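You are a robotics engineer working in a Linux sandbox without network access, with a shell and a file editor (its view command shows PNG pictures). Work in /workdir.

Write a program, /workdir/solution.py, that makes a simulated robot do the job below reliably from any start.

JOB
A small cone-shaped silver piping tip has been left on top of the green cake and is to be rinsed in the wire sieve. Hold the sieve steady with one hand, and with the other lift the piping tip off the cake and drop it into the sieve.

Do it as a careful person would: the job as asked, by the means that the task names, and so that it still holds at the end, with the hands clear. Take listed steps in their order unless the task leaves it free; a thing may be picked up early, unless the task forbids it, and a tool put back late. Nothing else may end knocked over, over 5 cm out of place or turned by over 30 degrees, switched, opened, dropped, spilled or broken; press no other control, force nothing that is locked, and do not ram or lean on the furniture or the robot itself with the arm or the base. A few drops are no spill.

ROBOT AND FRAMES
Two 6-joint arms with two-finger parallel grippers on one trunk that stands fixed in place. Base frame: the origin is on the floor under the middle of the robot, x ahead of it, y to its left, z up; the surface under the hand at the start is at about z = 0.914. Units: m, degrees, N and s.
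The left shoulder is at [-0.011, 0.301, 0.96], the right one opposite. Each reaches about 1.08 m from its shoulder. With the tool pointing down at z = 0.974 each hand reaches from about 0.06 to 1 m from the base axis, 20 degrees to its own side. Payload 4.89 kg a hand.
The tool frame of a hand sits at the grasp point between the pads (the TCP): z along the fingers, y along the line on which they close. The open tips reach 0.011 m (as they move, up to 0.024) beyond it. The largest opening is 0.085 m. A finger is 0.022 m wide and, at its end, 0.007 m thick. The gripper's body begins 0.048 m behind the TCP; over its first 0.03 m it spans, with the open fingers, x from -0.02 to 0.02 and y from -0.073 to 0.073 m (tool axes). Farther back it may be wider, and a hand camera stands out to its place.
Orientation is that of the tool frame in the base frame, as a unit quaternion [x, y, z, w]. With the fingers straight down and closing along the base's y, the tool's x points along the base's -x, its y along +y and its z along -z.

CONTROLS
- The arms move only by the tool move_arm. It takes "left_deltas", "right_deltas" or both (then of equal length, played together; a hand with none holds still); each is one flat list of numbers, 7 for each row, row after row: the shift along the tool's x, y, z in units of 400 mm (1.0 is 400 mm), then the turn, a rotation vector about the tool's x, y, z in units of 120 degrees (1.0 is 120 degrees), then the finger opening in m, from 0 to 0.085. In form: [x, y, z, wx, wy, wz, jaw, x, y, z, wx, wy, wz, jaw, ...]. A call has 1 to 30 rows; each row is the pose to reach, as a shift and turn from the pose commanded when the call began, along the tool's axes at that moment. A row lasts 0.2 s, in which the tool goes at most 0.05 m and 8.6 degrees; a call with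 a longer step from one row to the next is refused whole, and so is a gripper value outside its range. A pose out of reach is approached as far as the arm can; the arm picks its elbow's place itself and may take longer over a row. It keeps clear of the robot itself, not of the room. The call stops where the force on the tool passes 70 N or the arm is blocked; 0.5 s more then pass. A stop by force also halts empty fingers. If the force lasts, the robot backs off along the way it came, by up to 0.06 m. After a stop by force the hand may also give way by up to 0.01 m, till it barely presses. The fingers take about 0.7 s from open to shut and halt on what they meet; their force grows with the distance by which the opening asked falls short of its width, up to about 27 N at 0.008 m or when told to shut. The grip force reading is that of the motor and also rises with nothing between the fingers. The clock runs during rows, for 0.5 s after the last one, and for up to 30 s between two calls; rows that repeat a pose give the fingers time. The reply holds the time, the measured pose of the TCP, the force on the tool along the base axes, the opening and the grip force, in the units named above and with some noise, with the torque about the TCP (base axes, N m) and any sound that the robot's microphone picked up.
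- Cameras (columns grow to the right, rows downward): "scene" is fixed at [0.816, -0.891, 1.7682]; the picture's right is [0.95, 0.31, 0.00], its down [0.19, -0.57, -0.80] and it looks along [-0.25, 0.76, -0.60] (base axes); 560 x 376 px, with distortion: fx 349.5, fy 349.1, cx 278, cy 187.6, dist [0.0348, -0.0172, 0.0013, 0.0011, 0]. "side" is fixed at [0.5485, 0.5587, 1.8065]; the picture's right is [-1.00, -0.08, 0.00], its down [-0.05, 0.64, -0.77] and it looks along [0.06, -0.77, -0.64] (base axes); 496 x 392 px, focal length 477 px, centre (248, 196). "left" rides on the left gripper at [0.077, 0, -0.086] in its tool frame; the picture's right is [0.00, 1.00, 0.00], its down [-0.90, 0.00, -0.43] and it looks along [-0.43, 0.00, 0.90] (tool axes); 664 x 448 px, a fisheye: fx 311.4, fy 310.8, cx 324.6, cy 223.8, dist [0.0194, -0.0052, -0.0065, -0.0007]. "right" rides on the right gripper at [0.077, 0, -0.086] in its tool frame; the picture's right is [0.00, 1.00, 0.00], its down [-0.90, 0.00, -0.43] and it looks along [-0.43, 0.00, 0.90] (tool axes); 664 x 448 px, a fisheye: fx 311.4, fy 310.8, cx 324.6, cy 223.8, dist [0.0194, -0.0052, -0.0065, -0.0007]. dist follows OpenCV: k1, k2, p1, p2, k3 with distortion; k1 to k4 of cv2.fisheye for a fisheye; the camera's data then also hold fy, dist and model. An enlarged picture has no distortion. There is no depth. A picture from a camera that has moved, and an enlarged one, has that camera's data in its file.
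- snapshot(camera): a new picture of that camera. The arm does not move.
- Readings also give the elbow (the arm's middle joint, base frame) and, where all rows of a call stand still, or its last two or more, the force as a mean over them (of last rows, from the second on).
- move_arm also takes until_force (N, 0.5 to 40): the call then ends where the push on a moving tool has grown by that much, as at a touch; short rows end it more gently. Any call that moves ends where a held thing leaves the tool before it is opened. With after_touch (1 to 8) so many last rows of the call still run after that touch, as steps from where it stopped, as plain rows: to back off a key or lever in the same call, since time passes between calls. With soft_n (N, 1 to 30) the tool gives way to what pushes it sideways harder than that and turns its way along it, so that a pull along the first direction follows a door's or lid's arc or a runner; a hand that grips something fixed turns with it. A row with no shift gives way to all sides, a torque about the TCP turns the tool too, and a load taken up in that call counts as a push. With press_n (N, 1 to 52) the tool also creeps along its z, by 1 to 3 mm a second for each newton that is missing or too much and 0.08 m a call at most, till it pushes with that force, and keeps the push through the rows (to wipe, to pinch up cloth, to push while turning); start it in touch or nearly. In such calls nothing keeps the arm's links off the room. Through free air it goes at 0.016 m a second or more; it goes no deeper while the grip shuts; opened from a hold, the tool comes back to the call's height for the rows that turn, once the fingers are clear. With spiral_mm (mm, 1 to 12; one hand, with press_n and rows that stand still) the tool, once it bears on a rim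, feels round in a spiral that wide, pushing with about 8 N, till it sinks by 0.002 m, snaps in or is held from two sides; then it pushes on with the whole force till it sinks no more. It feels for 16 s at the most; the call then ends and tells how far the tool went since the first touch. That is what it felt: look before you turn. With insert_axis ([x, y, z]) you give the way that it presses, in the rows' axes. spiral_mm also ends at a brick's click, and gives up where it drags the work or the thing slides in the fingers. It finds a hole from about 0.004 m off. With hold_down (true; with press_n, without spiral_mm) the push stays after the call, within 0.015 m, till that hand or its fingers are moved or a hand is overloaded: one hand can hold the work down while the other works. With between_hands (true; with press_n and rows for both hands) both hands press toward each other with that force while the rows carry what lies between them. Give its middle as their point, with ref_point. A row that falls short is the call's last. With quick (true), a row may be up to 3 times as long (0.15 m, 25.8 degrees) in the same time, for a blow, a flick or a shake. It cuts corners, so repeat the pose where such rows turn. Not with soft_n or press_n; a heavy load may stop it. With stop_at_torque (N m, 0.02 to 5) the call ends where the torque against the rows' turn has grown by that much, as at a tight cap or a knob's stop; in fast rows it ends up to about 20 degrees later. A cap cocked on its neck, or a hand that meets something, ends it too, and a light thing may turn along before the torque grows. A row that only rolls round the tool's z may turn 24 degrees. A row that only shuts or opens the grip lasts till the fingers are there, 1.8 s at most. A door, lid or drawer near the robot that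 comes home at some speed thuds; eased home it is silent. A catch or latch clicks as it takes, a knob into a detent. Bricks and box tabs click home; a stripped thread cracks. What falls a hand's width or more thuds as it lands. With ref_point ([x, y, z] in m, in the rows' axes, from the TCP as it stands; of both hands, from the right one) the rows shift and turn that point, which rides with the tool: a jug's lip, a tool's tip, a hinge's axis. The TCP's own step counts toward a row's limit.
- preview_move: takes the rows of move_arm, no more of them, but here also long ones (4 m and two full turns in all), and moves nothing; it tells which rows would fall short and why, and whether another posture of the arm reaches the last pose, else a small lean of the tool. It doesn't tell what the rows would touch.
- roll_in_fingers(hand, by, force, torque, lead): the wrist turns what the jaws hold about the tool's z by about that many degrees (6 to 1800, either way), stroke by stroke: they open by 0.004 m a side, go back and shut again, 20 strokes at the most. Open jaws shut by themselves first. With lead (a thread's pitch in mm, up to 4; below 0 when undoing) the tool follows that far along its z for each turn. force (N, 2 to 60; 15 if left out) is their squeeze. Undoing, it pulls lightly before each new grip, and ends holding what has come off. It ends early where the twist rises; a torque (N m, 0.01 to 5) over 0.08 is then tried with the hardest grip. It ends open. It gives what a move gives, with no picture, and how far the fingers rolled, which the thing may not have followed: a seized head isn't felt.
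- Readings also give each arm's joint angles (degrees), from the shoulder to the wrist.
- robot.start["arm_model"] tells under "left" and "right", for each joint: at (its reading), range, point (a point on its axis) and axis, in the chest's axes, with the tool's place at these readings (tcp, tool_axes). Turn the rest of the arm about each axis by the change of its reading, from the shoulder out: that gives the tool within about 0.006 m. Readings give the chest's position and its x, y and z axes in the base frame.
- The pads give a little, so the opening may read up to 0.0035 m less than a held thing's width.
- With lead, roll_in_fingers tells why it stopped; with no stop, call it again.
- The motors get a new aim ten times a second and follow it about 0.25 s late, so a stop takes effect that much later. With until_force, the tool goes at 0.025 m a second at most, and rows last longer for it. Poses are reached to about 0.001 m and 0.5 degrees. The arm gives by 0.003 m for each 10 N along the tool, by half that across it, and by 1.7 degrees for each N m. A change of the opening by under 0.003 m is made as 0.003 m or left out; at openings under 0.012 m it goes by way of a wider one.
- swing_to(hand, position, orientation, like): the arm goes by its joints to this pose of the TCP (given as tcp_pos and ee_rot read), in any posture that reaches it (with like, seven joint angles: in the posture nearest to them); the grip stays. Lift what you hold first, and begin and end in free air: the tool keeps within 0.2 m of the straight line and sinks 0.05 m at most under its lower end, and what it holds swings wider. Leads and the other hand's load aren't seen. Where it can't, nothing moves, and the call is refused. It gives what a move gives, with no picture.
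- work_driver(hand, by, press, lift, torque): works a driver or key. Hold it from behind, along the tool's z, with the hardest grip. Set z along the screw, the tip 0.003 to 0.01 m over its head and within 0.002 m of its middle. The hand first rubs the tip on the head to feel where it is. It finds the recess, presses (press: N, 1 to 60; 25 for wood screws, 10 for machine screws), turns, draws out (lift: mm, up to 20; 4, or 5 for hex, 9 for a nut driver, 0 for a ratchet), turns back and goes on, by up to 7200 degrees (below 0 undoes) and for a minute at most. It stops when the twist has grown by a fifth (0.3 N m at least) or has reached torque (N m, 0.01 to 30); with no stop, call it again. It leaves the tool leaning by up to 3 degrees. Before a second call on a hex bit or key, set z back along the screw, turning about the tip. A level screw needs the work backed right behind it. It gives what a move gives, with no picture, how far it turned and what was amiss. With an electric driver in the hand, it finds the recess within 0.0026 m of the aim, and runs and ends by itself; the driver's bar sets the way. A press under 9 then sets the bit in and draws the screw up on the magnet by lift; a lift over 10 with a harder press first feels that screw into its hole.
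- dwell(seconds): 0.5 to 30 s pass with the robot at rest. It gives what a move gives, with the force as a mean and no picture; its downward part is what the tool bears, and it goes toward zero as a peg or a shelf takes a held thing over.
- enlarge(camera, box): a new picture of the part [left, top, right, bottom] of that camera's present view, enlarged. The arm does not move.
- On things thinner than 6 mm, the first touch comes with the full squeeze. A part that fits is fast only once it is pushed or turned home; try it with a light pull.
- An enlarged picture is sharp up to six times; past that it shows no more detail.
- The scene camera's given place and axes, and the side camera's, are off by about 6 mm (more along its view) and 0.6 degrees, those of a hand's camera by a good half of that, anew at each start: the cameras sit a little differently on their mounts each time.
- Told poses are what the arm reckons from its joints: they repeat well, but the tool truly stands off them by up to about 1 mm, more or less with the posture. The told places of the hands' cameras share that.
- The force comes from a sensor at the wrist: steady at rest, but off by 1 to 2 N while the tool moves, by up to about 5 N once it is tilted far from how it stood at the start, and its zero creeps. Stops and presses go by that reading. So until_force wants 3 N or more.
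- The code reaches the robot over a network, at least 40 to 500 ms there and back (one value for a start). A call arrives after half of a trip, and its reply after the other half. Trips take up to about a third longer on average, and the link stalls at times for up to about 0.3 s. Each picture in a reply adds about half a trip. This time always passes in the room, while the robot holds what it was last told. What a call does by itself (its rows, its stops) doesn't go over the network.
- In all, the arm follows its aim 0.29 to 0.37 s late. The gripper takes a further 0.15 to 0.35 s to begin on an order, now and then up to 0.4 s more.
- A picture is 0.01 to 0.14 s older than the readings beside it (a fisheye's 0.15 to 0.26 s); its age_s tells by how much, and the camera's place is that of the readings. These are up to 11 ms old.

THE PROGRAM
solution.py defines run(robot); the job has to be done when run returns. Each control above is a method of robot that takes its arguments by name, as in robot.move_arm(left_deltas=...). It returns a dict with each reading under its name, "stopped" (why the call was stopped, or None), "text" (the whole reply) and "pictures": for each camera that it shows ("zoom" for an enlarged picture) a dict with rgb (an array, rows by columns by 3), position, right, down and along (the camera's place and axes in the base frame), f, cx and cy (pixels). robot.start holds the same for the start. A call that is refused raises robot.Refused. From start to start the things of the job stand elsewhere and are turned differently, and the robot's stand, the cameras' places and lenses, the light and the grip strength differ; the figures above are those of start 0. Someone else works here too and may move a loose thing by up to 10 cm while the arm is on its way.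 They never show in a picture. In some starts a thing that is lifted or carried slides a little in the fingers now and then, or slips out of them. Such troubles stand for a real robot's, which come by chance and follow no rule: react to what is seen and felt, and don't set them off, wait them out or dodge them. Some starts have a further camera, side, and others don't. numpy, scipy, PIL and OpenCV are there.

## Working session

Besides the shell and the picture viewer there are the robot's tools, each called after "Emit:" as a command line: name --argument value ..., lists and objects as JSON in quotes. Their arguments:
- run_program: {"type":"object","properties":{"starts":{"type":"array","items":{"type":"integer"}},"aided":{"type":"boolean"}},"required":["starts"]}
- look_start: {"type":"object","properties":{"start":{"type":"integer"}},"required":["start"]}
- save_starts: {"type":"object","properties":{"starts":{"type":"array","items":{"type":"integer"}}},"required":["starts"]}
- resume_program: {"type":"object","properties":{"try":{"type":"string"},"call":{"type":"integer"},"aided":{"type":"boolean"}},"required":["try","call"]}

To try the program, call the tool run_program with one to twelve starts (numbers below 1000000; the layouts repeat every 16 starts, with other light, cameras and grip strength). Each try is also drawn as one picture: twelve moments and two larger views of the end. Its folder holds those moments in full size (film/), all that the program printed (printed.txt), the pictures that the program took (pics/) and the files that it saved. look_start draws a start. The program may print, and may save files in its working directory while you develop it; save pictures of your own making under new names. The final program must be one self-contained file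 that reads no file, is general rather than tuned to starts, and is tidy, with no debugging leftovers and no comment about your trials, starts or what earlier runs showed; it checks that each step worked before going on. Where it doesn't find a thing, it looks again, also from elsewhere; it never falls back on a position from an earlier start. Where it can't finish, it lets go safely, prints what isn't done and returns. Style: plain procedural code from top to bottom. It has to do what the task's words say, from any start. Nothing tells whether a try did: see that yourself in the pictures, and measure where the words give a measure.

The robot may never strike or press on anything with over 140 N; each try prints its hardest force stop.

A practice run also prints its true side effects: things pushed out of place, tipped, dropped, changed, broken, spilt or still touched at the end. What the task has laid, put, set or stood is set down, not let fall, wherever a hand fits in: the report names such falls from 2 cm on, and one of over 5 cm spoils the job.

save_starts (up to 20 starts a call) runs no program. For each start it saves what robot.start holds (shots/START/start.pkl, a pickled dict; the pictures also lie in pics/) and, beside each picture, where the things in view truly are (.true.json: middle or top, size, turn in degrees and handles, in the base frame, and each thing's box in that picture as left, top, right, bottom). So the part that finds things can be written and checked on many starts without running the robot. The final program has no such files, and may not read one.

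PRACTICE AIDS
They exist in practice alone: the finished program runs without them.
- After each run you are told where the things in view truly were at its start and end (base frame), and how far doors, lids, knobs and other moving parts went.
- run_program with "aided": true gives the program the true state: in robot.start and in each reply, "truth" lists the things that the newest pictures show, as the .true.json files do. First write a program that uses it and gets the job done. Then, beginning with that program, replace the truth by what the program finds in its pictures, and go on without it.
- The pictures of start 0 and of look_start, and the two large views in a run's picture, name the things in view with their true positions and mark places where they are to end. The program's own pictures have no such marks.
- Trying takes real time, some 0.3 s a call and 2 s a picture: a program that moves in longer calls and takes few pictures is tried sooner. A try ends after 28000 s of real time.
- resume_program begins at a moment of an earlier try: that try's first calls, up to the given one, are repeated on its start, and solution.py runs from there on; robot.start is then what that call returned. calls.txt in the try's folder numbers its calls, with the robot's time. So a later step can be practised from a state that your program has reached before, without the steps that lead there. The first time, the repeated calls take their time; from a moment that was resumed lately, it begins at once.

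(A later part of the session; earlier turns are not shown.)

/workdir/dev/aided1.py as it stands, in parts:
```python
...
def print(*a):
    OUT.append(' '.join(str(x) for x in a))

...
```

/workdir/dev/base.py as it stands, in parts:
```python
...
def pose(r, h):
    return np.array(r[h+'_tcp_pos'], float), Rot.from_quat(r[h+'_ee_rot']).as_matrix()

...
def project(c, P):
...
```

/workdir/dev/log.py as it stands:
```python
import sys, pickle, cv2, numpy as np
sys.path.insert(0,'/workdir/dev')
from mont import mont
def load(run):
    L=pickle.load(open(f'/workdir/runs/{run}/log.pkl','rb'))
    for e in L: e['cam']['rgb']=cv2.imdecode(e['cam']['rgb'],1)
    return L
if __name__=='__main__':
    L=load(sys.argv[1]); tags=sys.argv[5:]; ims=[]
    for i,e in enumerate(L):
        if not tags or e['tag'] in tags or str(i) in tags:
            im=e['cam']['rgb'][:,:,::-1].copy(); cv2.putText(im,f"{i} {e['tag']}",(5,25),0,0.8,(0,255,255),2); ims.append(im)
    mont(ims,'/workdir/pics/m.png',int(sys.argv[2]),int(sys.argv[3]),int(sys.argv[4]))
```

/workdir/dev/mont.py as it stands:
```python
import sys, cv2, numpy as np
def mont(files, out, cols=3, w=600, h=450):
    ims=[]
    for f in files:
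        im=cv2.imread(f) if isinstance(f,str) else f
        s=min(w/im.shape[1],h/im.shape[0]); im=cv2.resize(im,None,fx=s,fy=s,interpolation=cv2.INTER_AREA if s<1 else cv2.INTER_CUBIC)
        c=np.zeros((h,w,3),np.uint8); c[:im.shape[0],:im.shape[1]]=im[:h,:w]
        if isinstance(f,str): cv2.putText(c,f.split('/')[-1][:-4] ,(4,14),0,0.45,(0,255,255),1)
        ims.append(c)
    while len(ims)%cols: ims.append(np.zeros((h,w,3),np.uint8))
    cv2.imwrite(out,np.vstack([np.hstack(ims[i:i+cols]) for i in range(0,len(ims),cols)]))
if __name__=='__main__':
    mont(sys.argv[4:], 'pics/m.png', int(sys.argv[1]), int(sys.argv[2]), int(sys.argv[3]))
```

View /workdir/pics/a.png

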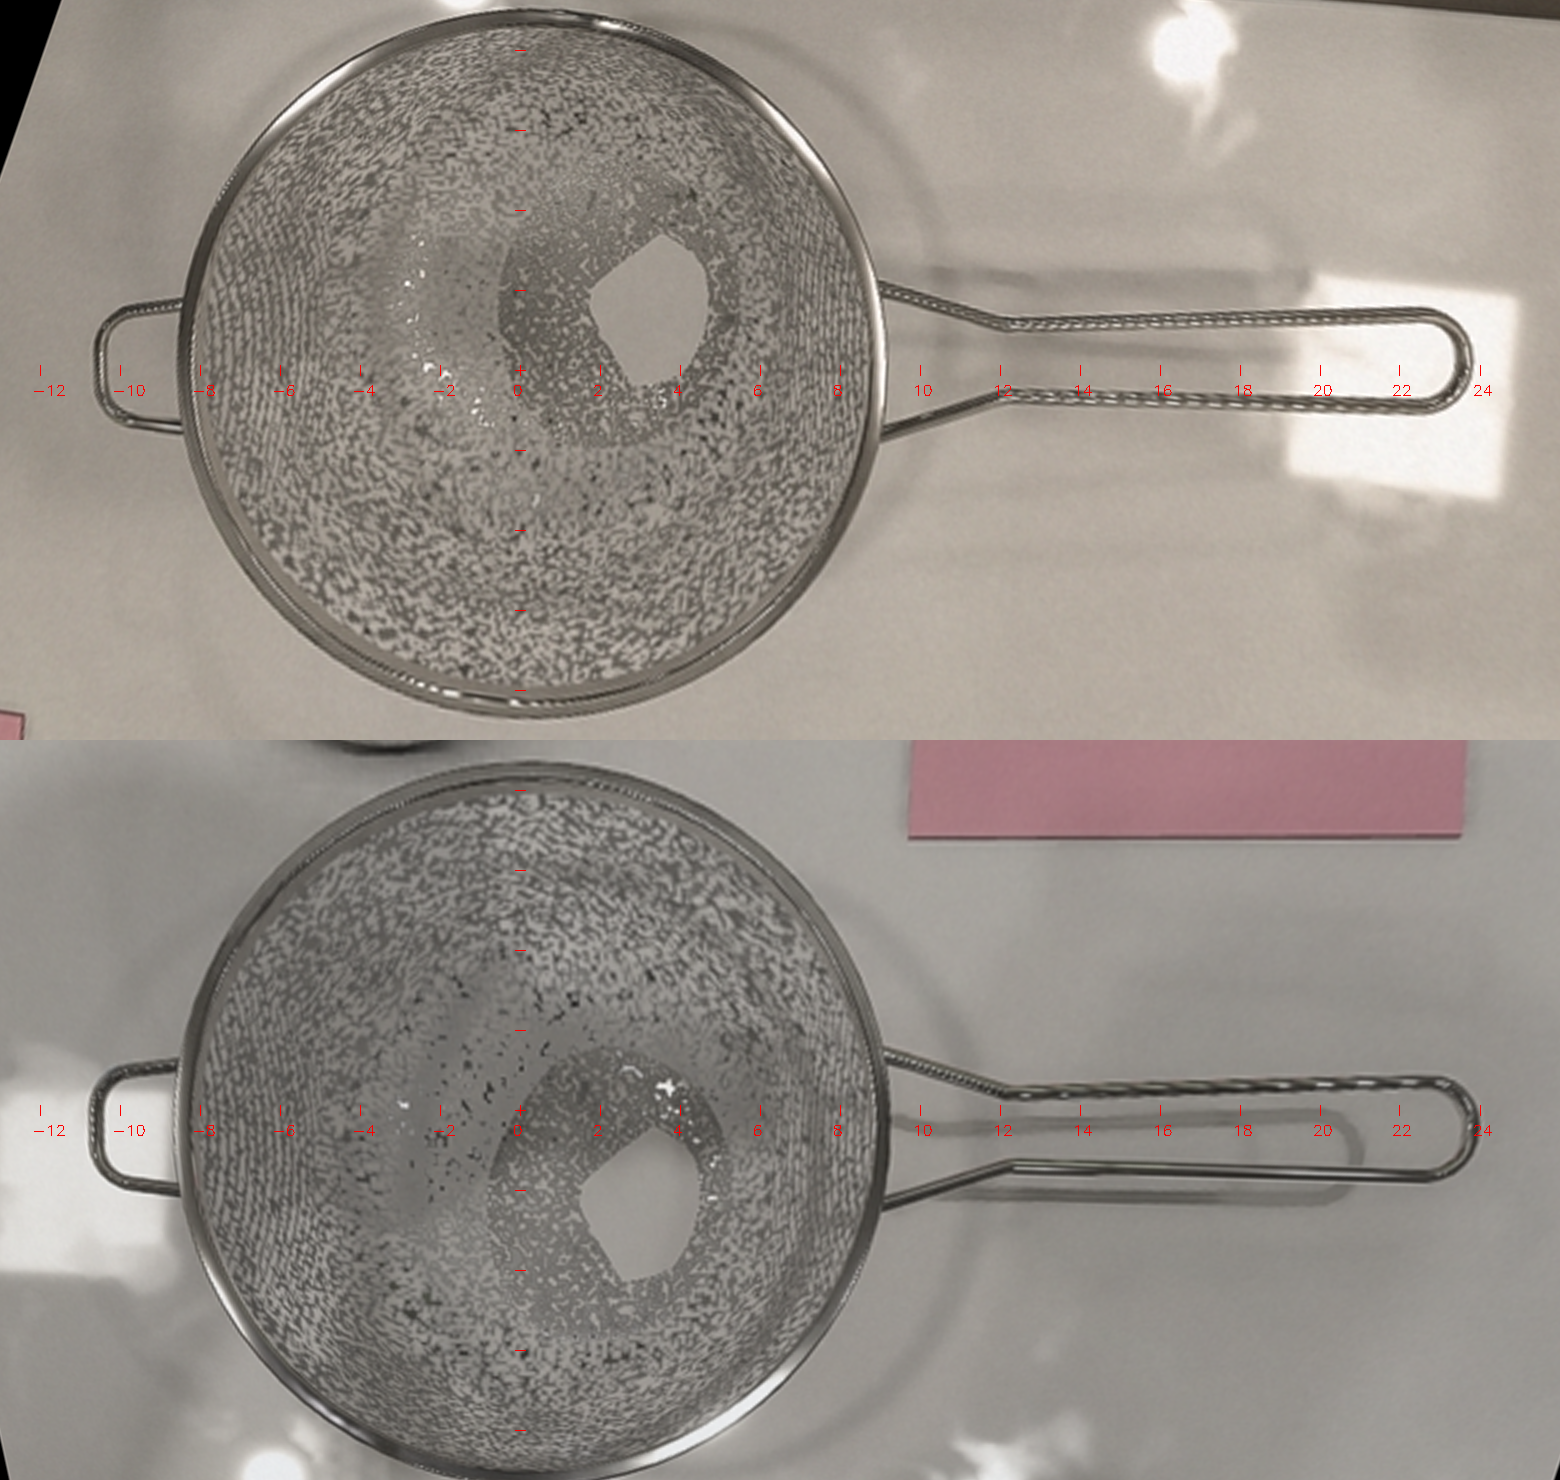

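```bash
cd /workdir; cat > dev/vis.py <<'EOF'
import sys; sys.path.insert(0,'/workdir/dev')
from base import *
from itertools import product
np.set_printoptions(precision=4, suppress=True, linewidth=170)

def grey(cam, blur=0.8):
    return np.log(cv2.GaussianBlur(cam['rgb'].astype(np.float32).mean(2), (0, 0), blur) + 8)

def sample(image, cam, points):
    uv = project(cam, points.reshape(-1, 3))
    from scipy.ndimage import map_coordinates
    return map_coordinates(image, uv.T[::-1], order=1, cval=np.nan).reshape(points.shape[:-1])

def grid(*axes):
    return np.stack(np.meshgrid(*axes, indexing='ij'), -1).reshape(-1, len(axes))

def climb(score, start, steps, rounds=4):
    best = np.array(start, float); steps = np.array(steps, float)
    pattern = grid(*[np.arange(-2, 3) if s else [0] for s in steps])
    for _ in range(rounds):
        for _ in range(4):
            tries = best + pattern*steps
            values = score(tries); k = np.argmax(values)
            best = tries[k]
            if np.abs(pattern[k]).max() < 2: break
        steps = steps/2
    return best, values[k]

def finger_edges(gap):
    h = gap/2; t = np.linspace(0.1, 0.9, 8)[:, None]
    pts, out = [], []
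    for s in (-1, 1):
        corners = np.array([[0.011, s*(h+0.007), 0.011], [0.011, s*h, 0.011], [-0.011, s*h, 0.011], [-0.011, s*h, -0.026]])
        for a, b, n in zip(corners, corners[1:], ([0.7, 0, 0.7], [0, -s, 0], [0, -s, 0])):
            pts.append(a + t*(b-a)); out.append(np.tile(n, (8, 1)))
    return np.vstack(pts), np.vstack(out)

def camera_error(cam, p, R, gap):
    img = grey(cam)
    pts, out = finger_edges(gap)
    def score(shifts):
        a = p + (pts - shifts[:, None]) @ R.T
        return np.tanh(np.nan_to_num(sample(img, cam, a + 0.0005*out@R.T) - sample(img, cam, a - 0.0005*out@R.T))).mean(1)
    span = np.arange(-0.010, 0.0101, 0.001)
    tries = grid(span, span, span)
    return climb(score, tries[np.argmax(score(tries))], [0.0005]*3, 3)
EOF
cat > dev/t1.py <<'EOF'
from vis import *
from mont import mont
ims=[];E=[]
for i in range(16):
    s=pickle.load(open(f'shots/{i}/start.pkl','rb'))
    for h in ('left','right'):
        c=s['pictures'][h]; p,R=pose(s,h)
        e,v=camera_error(c,p,R,0.085); E.append(np.r_[e*1000,v])
        if i<3:
            im=cv2.resize(c['rgb'][:,:,::-1],None,fx=4,fy=4,interpolation=cv2.INTER_CUBIC)
            im=(255*(im/255.)**0.6).astype(np.uint8)
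            for u in project(c,p+(finger_edges(0.085)[0]-e)@R.T)*4+1.5: cv2.circle(im,(int(u[0]),int(u[1])),2,(0,0,255),-1)
            ims.append(np.hstack([im[1020:1550,650:960],im[1020:1550,1660:1970]]))
E=np.array(E); print(E.T.round(2)); print(E.mean(0),E.std(0))
mont(ims,'pics/m.png',3,500,430)
EOF
python3 dev/t1.py
```

```text
[[-0.88  2.5  -0.63 -0.63  4.25  3.    0.5   3.75  0.12 -0.38 -2.75 -0.    2.25 -2.38 -0.25  2.37  2.5   1.87 -2.63  1.37 -0.25  2.62  2.25 -4.   -0.25  1.12 -6.13
   1.37 -0.25 -2.75  2.   -3.63]
 [-1.88 -0.63  2.5  -1.38  0.62 -0.25  0.87 -1.5   2.25 -1.63 -0.75  1.25  0.25 -0.75  0.5   2.12 -3.75  0.87  2.12 -1.25 -2.88 -1.    4.87  0.5   0.12 -0.25 -2.88
  -3.5  -4.88  4.87 -0.88 -0.88]
 [ 0.12 -1.25  9.12  3.12 -1.13 -7.38  7.12 -4.25 -4.38  1.12  3.75  5.37  2.62  1.37  5.37 -3.38 -2.13  5.5   5.75  2.62 -1.13  0.62  7.75 -1.63  9.   -1.38  8.
  -0.88 -4.5   1.62 -0.88 11.62]
 [ 0.46  0.53  0.48  0.44  0.45  0.43  0.53  0.46  0.42  0.5   0.53  0.45  0.52  0.48  0.45  0.51  0.52  0.44  0.52  0.45  0.45  0.47  0.48  0.49  0.51  0.49  0.49
   0.55  0.52  0.49  0.52  0.47]]
[ 0.1914 -0.2227  1.793   0.4841] [2.3991 2.1865 4.59   0.0337]
```

View /workdir/pics/m.png

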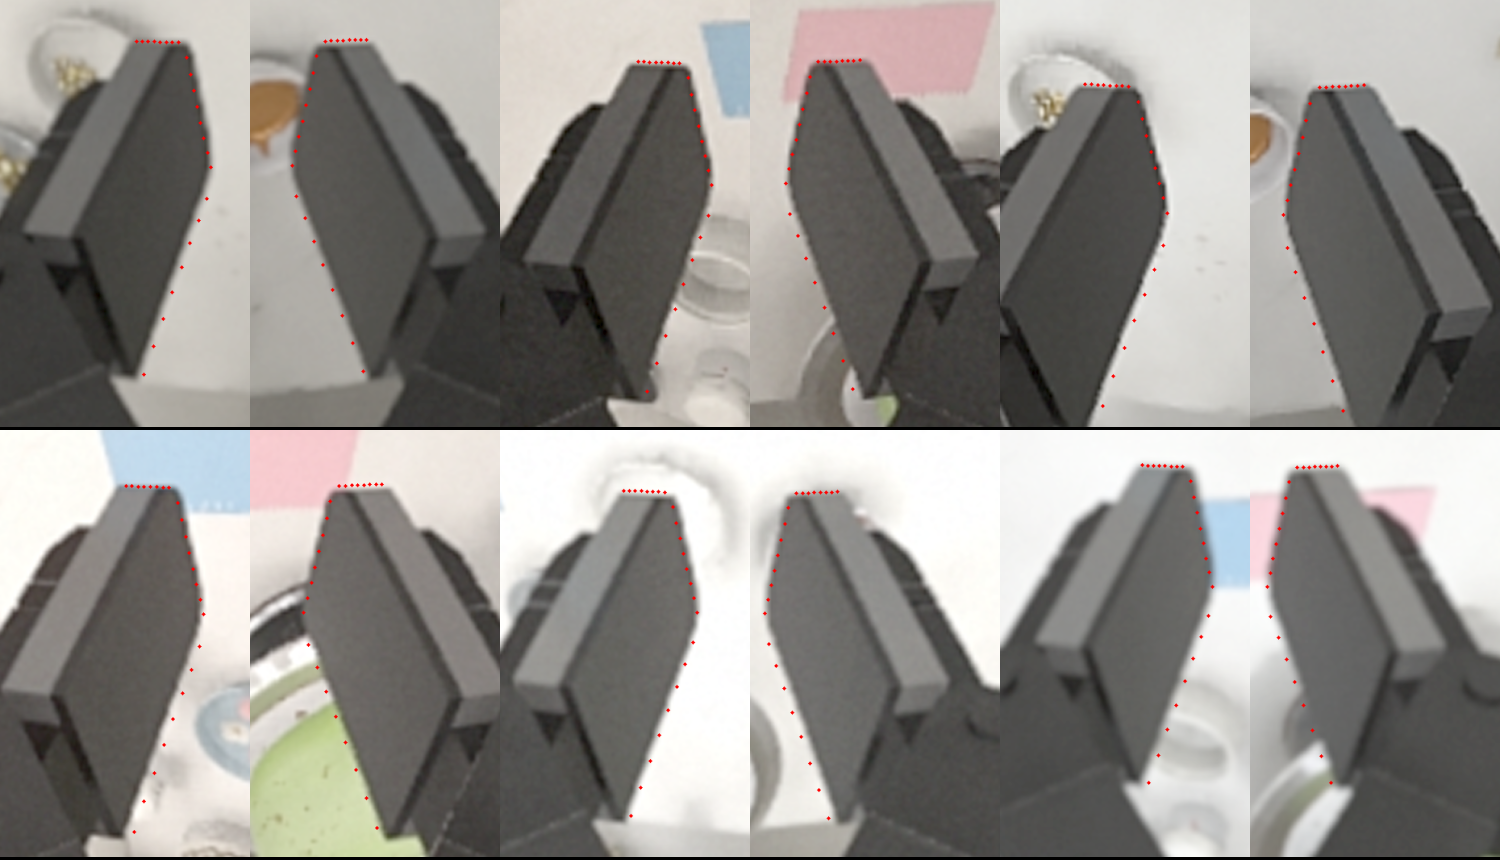

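```bash
cd /workdir; cat >> dev/vis.py <<'EOF'

UP = np.array([0, 0, 1.0]); COUNTER = 0.914
def heading(deg):
    a = np.radians(deg)
    return np.stack([np.cos(a), np.sin(a), np.zeros_like(a)], -1)
def unit(v):
    return v / np.linalg.norm(v, axis=-1, keepdims=True)

def camera_error(cam, p, R, gap):
    img = grey(cam)
    pts, out = finger_edges(gap)
    def score(shifts, step=0.0005):
        a = p + (pts - shifts[:, None]) @ R.T
        return np.tanh(np.nan_to_num(sample(img, cam, a + step*out@R.T) - sample(img, cam, a - step*out@R.T))).mean(1)
    span = np.arange(-0.012, 0.0121, 0.0015)
    tries = grid(span, span, 1.5*span)
    return climb(score, tries[np.argmax(score(tries, 0.001))], [0.0005]*3, 3)

# ---- sieve
RIM_Z, SLOPE = 0.995, 0.11
def sieve_curves():
    a = np.radians(np.arange(0, 360, 4.))
    ring = np.column_stack([np.cos(a), np.sin(a)])
    curves, normals = [0.0855*ring], [ring]
    half = [[(-0.089, 0.0153), (-0.103, 0.0135), (-0.1085, 0.008), (-0.1085, 0)],
            [(0.089, 0.0186), (0.118, 0.009), (0.224, 0.0115), (0.231, 0.008), (0.2345, 0)]]
    for line, sign in zip(half, (-1, 1)):
        pts, nrm = [], []
        for a, b in zip(np.array(line), np.array(line)[1:]):
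            n = int(np.linalg.norm(b-a)/0.003)+1
            pts.append(a + (np.arange(n)[:, None]+0.5)/n*(b-a)); nrm.append(np.tile(sign*unit(np.array([a[1]-b[1], b[0]-a[0]])), (n, 1)))
        pts, nrm = np.vstack(pts), np.vstack(nrm)
        curves.append(np.vstack([pts, pts*[1, -1]])); normals.append(np.vstack([nrm, nrm*[1, -1]]))
    return curves, normals

def on_sieve(poses, pts):
    poses = np.atleast_2d(poses); e = heading(poses[:, 2])[:, None]
    o = np.column_stack([poses[:, :2], np.full(len(poses), RIM_Z)])[:, None]
    return o + pts[:, :1]*(e - SLOPE*UP) + pts[:, 1:]*np.cross(UP, e)

def wire_map(cam, dist):
    px = cam['f']/dist
    g = grey(cam, 0.5)
    k = 2*int(0.0045*px+1)+1
    dark = cv2.morphologyEx(g, cv2.MORPH_BLACKHAT, cv2.getStructuringElement(cv2.MORPH_ELLIPSE, (k, k)))
    return cv2.GaussianBlur(np.tanh(dark/0.25), (0, 0), max(0.7, 0.0008*px))

def sieve_parts(wires, cam, poses):
    curves, normals = sieve_curves()
    out = []
    for c, n in zip(curves, normals):
        d = sample(wires, cam, on_sieve(poses, c)) - sample(wires, cam, on_sieve(poses, c + 0.006*n))
        out.append(np.nan_to_num(d).mean(1))
    return np.array(out).T

def find_sieve(cam, near=None):
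    wires = wire_map(cam, 1.1*(cam['position'][2]-RIM_Z))
    score = lambda poses: sieve_parts(wires, cam, poses) @ [0.45, 0.1, 0.45]
    xs, ys = np.arange(0.15, 0.95, 0.003), np.arange(-0.75, 0.75, 0.003)
    top = np.nan_to_num(sample(wires, cam, grid(xs, ys, [RIM_Z])).reshape(len(xs), len(ys)))
    r = np.linalg.norm(grid(*[np.arange(-35, 36)*0.003]*2), axis=1).reshape(71, 71)
    bowl, around = (r > 0.05) & (r < 0.087), (r > 0.090) & (r < 0.102)
    match = cv2.filter2D(top, -1, bowl/bowl.sum() - around/around.sum())
    found = []
    for _ in range(3):
        i, j = np.unravel_index(np.argmax(match), match.shape)
        match[max(0, i-15):i+16, max(0, j-15):j+16] = -1
        near = [-0.003, 0, 0.003]
        tries = grid(near, near, np.arange(0, 360, 1.5)) + [xs[i], ys[j], 0]
        found.append(climb(score, tries[np.argmax(score(tries))], [0.002, 0.002, 1.0], 3))
    found.sort(key=lambda f: -f[1])
    return found[0][0], sieve_parts(wires, cam, found[0][0])[0], found[1][1]
EOF
cat > dev/t2.py <<'EOF'
from vis import *
from log import load
import glob, json, time
def tru(t):
    return np.r_[(np.array(t['centre'])-0.062*heading(t['yaw']))[:2], t['yaw']]
def err(f,t):
    d=f-tru(t); d[2]=(d[2]+180)%360-180; e=heading(t['yaw']); return np.r_[d[:2]*1000,d[2],d[:2]@e[:2]*1000].round(1)
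def fix(c,R,e):
    c=dict(c); c['position']=np.array(c['position'])+R@e; return c
if __name__=='__main__':
  A=[]
  for d in sorted(glob.glob('runs/004_start*')+['runs/003_start3']):
    i=int(d.split('start')[1]); s=pickle.load(open(f'shots/{i}/start.pkl','rb')); L=load(d[5:]); line=f'{i:2d} '
    t=L[0]['truth']['sieve']
    for h in ('left','right'):
        c=s['pictures'][h]; p,R=pose(s,h); e,v=camera_error(c,p,R,0.085); t0=time.time()
        f,parts,second=find_sieve(fix(c,R,e)); line+=f"{h[0]} {err(f,t)[:3]} {parts.round(2)} {second:.2f} | "
    x=[x for x in L if x['tag']=='top_z'][0]
    f,parts,second=find_sieve(fix(x['cam'],pose(x['read'],'right')[1],e)); line+=f"top {err(f,t)} {parts.round(2)} {second:.2f}"; A.append(err(f,t))
    print(' '.join(line.split()))
  print(np.mean(A,0),np.std(A,0),time.time()-t0)
EOF
python3 dev/t2.py
```

```text
3 l [262.9 149.4 -43. ] [ 0.18 -0. 0.11] 0.07 | r [ 343.4 -631.6 -157.2] [0.1 0. 0.11] 0.08 | top [-2.6 -0.6 0. -0.2] [0.68 0.87 0.82] 0.14
0 l [-7.4 5.2 0. ] [0.25 0.22 0.54] 0.11 | r [352.6 392.2 -43.5] [ 0.06 -0.03 0.2 ] 0.10 | top [-3.4 0.7 -0.5 -0.4] [0.73 0.68 0.78] 0.11
1 l [ 352.2 -645.7 68.5] [0.04 0.02 0.24] 0.12 | r [ 402.7 -543.2 -137.2] [0.07 0.29 0.22] 0.08 | top [-3.3 1.3 0. -1.8] [0.62 0.86 0.75] 0.08
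10 l [286.7 407.9 -15.5] [ 0.18 -0. 0.11] 0.13 | r [467.2 893.4 -18.5] [ 0.02 -0.02 0.15] 0.07 | top [-2.8 -0.1 -0.5 -0.2] [0.61 0.88 0.72] 0.10
11 l [ 279.4 -729.5 177.2] [0.06 0.05 0.21] 0.10 | r [ 217.9 -653. 0. ] [ 0.05 -0. 0.23] 0.11 | top [-4.6 -1.5 -1. 1.6] [0.71 0.74 0.68] 0.06
15 l [345.7 26.6 132.2] [0.22 0.01 0.11] 0.10 | r [347.2 -24.9 81.5] [0.12 0.01 0.12] 0.07 | top [-1.8 0.1 -0.5 -0.2] [0.61 0.89 0.66] 0.09
2 l [ 461.8 -121.1 -134.8] [0.04 0.02 0.26] 0.13 | r [451.8 796.4 157. ] [0.02 0. 0.17] 0.07 | top [-1.2 1.4 0. -1.6] [0.7 0.88 0.78] 0.08
4 l [415.9 -20.7 45. ] [ 0.04 -0.03 0.19] 0.10 | r [349.9 533.3 115.2] [ 0.05 -0. 0.26] 0.08 | top [-3.6 0.3 0. 1.3] [0.65 0.79 0.71] 0.12
5 l [ 286.6 295. -135.2] [ 0.18 -0. 0.05] 0.09 | r [489.1 794.5 -16. ] [0.06 0.13 0.15] 0.10 | top [-0.4 0.5 0.5 0.5] [0.65 0.88 0.75] 0.09
6 l [273.7 252.4 -14.5] [0.19 0.01 0.09] 0.11 | r [425.2 633.9 -49.5] [0.03 0.14 0.13] 0.08 | top [-2.3 -0.6 0.2 -0.7] [0.7 0.93 0.6 ] 0.09
7 l [ 298.3 -638.7 -92.2] [0.04 0. 0.24] 0.12 | r [ 281.3 -602.7 -167.5] [0.04 0.18 0.12] 0.07 | top [-1.7 0.3 0.2 0.2] [0.67 0.87 0.64] 0.11
8 l [-2.2 5.1 0. ] [0.34 0.48 0.51] 0.16 | r [465.3 538.6 132.2] [ 0.07 -0. 0.17] 0.10 | top [-0.2 0.1 -0.2 -0.1] [0.67 0.75 0.65] 0.09
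9 l [ 294.3 351.4 -123.5] [0.21 0. 0.07] 0.12 | r [390.3 441.4 121.8] [ 0.04 -0. 0.3 ] 0.06 | top [-1.7 2.9 0.5 3. ] [0.65 0.87 0.82] 0.11
[-2.2769  0.3692 -0.1     0.1077] [1.2317 1.0454 0.4151 1.2394] 0.8427114486694336
```

```bash
cd /workdir; cat > dev/t3.py <<'EOF'
from t2 import *
ims=[]
for i in (4,5,11):
    s=pickle.load(open(f'shots/{i}/start.pkl','rb')); c=s['pictures']['right']
    w=wire_map(c,1.1*(c['position'][2]-RIM_Z)); t=json.load(open(f'shots/{i}/pics/000_scene.true.json'))['things'][0]
    print(sieve_parts(w,c,tru(t)))
    ims.append(np.vstack([c['rgb'][100:330,100:560,::-1],cv2.cvtColor((w*255).astype(np.uint8),cv2.COLOR_GRAY2BGR)[100:330,100:560]]))
cv2.imwrite('pics/a.png',np.hstack(ims))
EOF
python3 dev/t3.py
```

```text
[[ 0.0273  0.0528 -0.1564]]
[[0.2373 0.3428 0.6121]]
[[-0.0083 -0.0165  0.1288]]
```

View /workdir/pics/a.png

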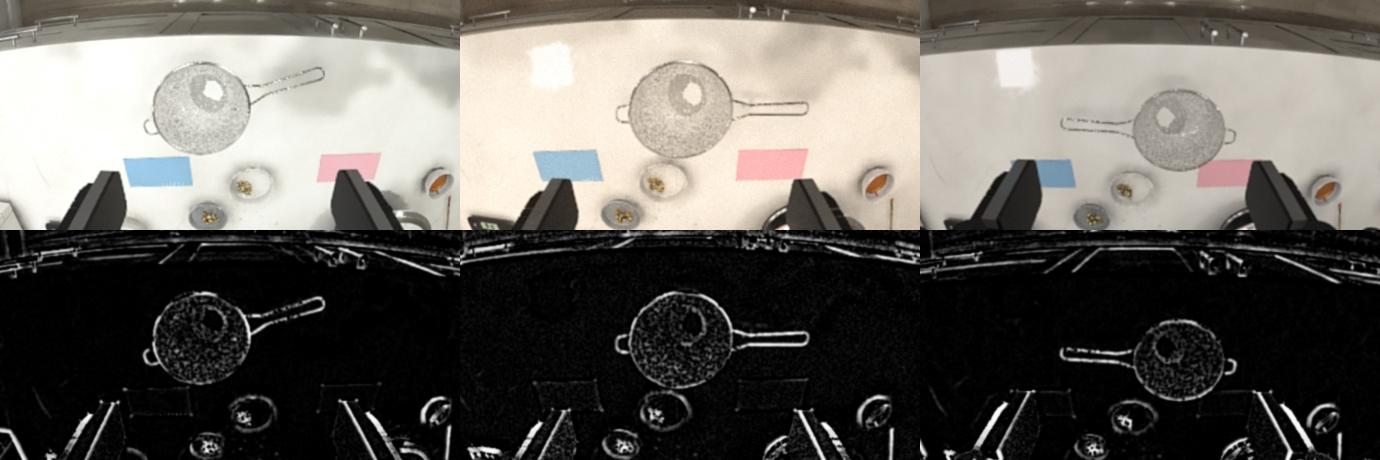

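```bash
cd /workdir; cat >> dev/vis.py <<'EOF'

RIM_Z = 0.999
def find_sieve(cam):
    wires = wire_map(cam, 1.1*(cam['position'][2]-RIM_Z))
    score = lambda poses: sieve_parts(wires, cam, poses) @ [0.45, 0.1, 0.45]
    xs, ys = np.arange(0.15, 0.95, 0.003), np.arange(-0.75, 0.75, 0.003)
    top = np.nan_to_num(sample(wires, cam, grid(xs, ys, [RIM_Z])).reshape(len(xs), len(ys)))
    dx, dy = np.mgrid[-35:36, -35:36]*0.003
    r, sector = np.hypot(dx, dy), np.degrees(np.arctan2(dy, dx)) % 360 // 30
    match = []
    for k in range(12):
        rim, around = (sector == k) & (abs(r-0.084) < 0.005), (sector == k) & (abs(r-0.097) < 0.005)
        match.append(cv2.filter2D(top, -1, rim/rim.sum() - around/around.sum()))
    match = np.sort(match, axis=0)[1:8].mean(0)
    found = []
    for _ in range(3):
        i, j = np.unravel_index(np.argmax(match), match.shape)
        match[max(0, i-15):i+16, max(0, j-15):j+16] = -1
        near = [-0.003, 0, 0.003]
        tries = grid(near, near, np.arange(0, 360, 1.5)) + [xs[i], ys[j], 0]
        found.append(climb(score, tries[np.argmax(score(tries))], [0.002, 0.002, 1.0], 3))
    found.sort(key=lambda f: -f[1])
    return found[0][0], sieve_parts(wires, cam, found[0][0])[0], found[1][1]
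EOF
python3 dev/t2.py; cat > dev/t4.py <<'EOF'
from t2 import *
from mont import mont
ims=[]
for d in sorted(glob.glob('runs/004_start*')):
    L=load(d[5:])
    x=[x for x in L if x['tag']=='look2_z'][0]; y=[x for x in L if x['tag']=='tpre_z'][-1]
    ims+= [x['cam']['rgb'][:,:,::-1], y['cam']['rgb'][:,:,::-1]]
mont(ims,'pics/m.png',8,220,220)
EOF
python3 dev/t4.py
```

```text
3 l [-4.6 0.9 0.8] [0.36 0.57 0.59] 0.10 | r [-8.1 -4.6 0. ] [0.39 0.55 0.59] 0.15 | top [-4.1 0.9 0. 1.5] [0.67 0.82 0.72] 0.11
0 l [-7.9 7.7 -0.2] [0.22 0.23 0.55] 0.11 | r [-7.9 -0.3 -0.5] [0.44 0.4 0.46] 0.16 | top [-4.4 0.2 -0.5 0.1] [0.69 0.41 0.75] 0.11
1 l [-5.8 9.3 1.2] [0.43 0.18 0.58] 0.13 | r [-5.8 0.3 -0.2] [0.4 0.61 0.6 ] 0.15 | top [-3.3 0.8 -0.2 -1.3] [0.64 0.61 0.69] 0.10
10 l [-7.3 7.9 -0.8] [0.17 0.38 0.54] 0.13 | r [-8.3 -2.1 -0.5] [0.19 0.39 0.54] 0.09 | top [-3.8 1.4 -0.5 1.2] [0.6 0.81 0.62] 0.11
11 l [-10.1 1.5 -0.2] [0.17 0.52 0.47] 0.10 | r [-12.1 -5.5 -0.8] [0.29 0.5 0.51] 0.15 | top [-5.6 -1.5 -1. 1.6] [0.64 0.37 0.62] 0.11
15 l [-3.3 1.1 -0.8] [0.33 0.64 0.67] 0.08 | r [-3.3 -3.4 -0.5] [0.45 0.69 0.56] 0.10 | top [-2.3 -0.4 -0.8 0.3] [0.58 0.56 0.58] 0.11
2 l [-0.7 2.9 0.8] [0.28 0.44 0.52] 0.14 | r [-5.2 2.4 0. ] [0.36 0.46 0.4 ] 0.11 | top [-2.2 0.4 0. -0.8] [0.65 0.79 0.7 ] 0.17
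4 l [-4.6 6.8 -0.5] [0.17 0.23 0.45] 0.15 | r [-9.6 -0.7 -0.2] [0.36 0.51 0.46] 0.11 | top [-6.1 1.8 -0.2 3.5] [0.6 0.82 0.64] 0.12
5 l [-4.9 -0. 0.5] [0.21 0.43 0.69] 0.16 | r [-3.4 -0. 0.5] [0.4 0.55 0.68] 0.17 | top [-1.4 2.5 0.5 2.5] [0.66 0.84 0.64] 0.15
6 l [-4.8 -1.1 0.5] [0.34 0.63 0.56] 0.14 | r [-6.3 -3.6 0.2] [0.31 0.69 0.62] 0.09 | top [-3.3 0.9 0.2 0.7] [0.68 0.88 0.52] 0.12
7 l [-4.2 -0.2 -0.5] [0.33 0.62 0.55] 0.11 | r [-7.7 -1.2 0.2] [0.45 0.64 0.65] 0.12 | top [-3.2 1.8 0.2 1.6] [0.65 0.9 0.58] 0.10
8 l [-4.2 5.6 0. ] [0.33 0.47 0.51] 0.16 | r [-1.2 -2.4 -0.2] [0.49 0.63 0.59] 0.08 | top [-1.2 0.1 -0.2 -0. ] [0.64 0.4 0.61] 0.09
9 l [-5.2 2.9 0.5] [0.16 0.49 0.51] 0.12 | r [-6.2 1.9 0.2] [0.27 0.57 0.55] 0.15 | top [-2.7 3.9 0.5 4.1] [0.65 0.7 0.73] 0.12
[-3.3538  0.9846 -0.1538  1.1538] [1.4086 1.3061 0.4414 1.5123] 1.337798833847046
```

View /workdir/pics/m.png

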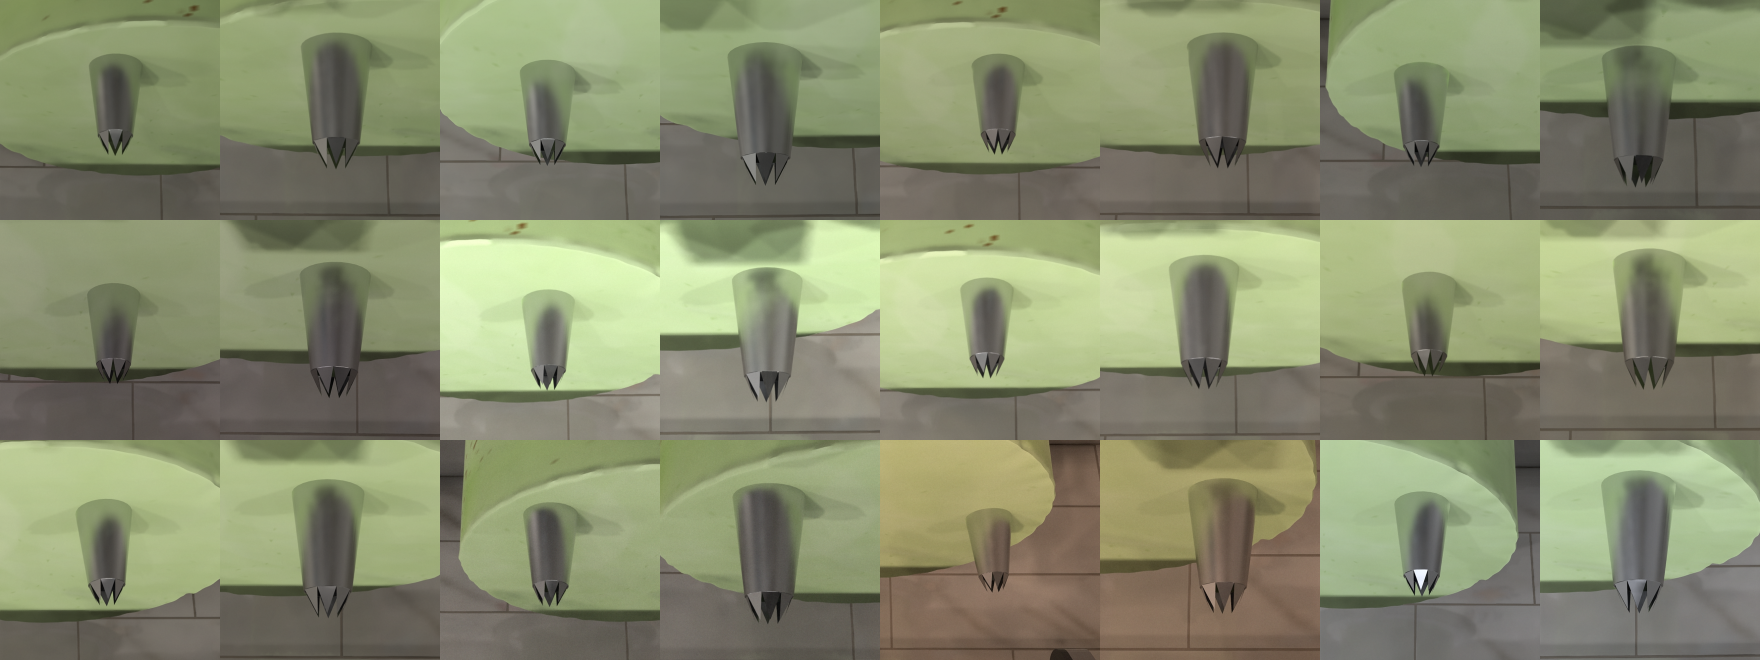

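```bash
cd /workdir; cat > dev/t5.py <<'EOF'
from t2 import *
import vis
from mont import mont
D=[]; ims=[]
for d in sorted(glob.glob('runs/004_start*')+['runs/003_start3']):
    i=int(d.split('start')[1]); s=pickle.load(open(f'shots/{i}/start.pkl','rb')); L=load(d[5:])
    e,v=camera_error(s['pictures']['right'],*pose(s,'right'),0.085)
    t=L[0]['truth']['sieve']
    for tag in ('top_z','pre_z'):
        x=[x for x in L if x['tag']==tag][0]; c=fix(x['cam'],pose(x['read'],'right')[1],e)
        D.append((tag,c,wire_map(c,0.35 if tag=='top_z' else 0.25),tru(t)))
        if tag=='pre_z' and i in (0,5,8,9):
            vis.RIM_Z=0.995
            im=cv2.resize(c['rgb'][:,:,::-1],None,fx=2,fy=2); 
            for cv in sieve_curves()[0]:
                for u in project(c,on_sieve(tru(t),cv)[0])*2+0.5: cv2.circle(im,(int(u[0]),int(u[1])),2,(0,0,255),-1)
            ims.append(im)
mont(ims,'pics/m.png',2,800,520)
for z in np.arange(0.984,1.004,0.002):
    vis.RIM_Z=z
    print(round(z,3),[np.mean([sieve_parts(w,c,p)[0] for tg,c,w,p in D if tg==tag and (tag=='top_z' or p[2]*sg>0)],0).round(2) for tag,sg in (('top_z',1),('pre_z',1),('pre_z',-1))])
EOF
python3 dev/t5.py
```

```text
0.984 [array([0.11, 0.08, 0.46], dtype=float32), array([-0.01, -0.05,  0.25], dtype=float32), array([0.08, 0.01, 0.36], dtype=float32)]
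0.986 [array([0.18, 0.25, 0.49], dtype=float32), array([-0.02, -0.  ,  0.29], dtype=float32), array([0.12, 0.02, 0.38], dtype=float32)]
0.988 [array([0.27, 0.41, 0.49], dtype=float32), array([0.01, 0.04, 0.36], dtype=float32), array([0.15, 0.11, 0.41], dtype=float32)]
0.99 [array([0.37, 0.54, 0.44], dtype=float32), array([0.08, 0.24, 0.44], dtype=float32), array([0.18, 0.21, 0.45], dtype=float32)]
0.992 [array([0.45, 0.57, 0.36], dtype=float32), array([0.22, 0.37, 0.47], dtype=float32), array([0.18, 0.26, 0.48], dtype=float32)]
0.994 [array([0.49, 0.53, 0.25], dtype=float32), array([0.25, 0.18, 0.42], dtype=float32), array([0.12, 0.22, 0.45], dtype=float32)]
0.996 [array([0.49, 0.42, 0.14], dtype=float32), array([ 0.14, -0.02,  0.35], dtype=float32), array([0.07, 0.1 , 0.39], dtype=float32)]
0.998 [array([0.45, 0.29, 0.04], dtype=float32), array([0.07, 0.04, 0.31], dtype=float32), array([0.06, 0.03, 0.32], dtype=float32)]
1.0 [array([ 0.38,  0.18, -0.04], dtype=float32), array([0.04, 0.05, 0.27], dtype=float32), array([0.04, 0.  , 0.25], dtype=float32)]
1.002 [array([ 0.31,  0.11, -0.11], dtype=float32), array([0.02, 0.07, 0.24], dtype=float32), array([ 0.03, -0.  ,  0.21], dtype=float32)]
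1.004 [array([ 0.25,  0.06, -0.16], dtype=float32), array([0.01, 0.08, 0.2 ], dtype=float32), array([ 0.01, -0.  ,  0.19], dtype=float32)]
```

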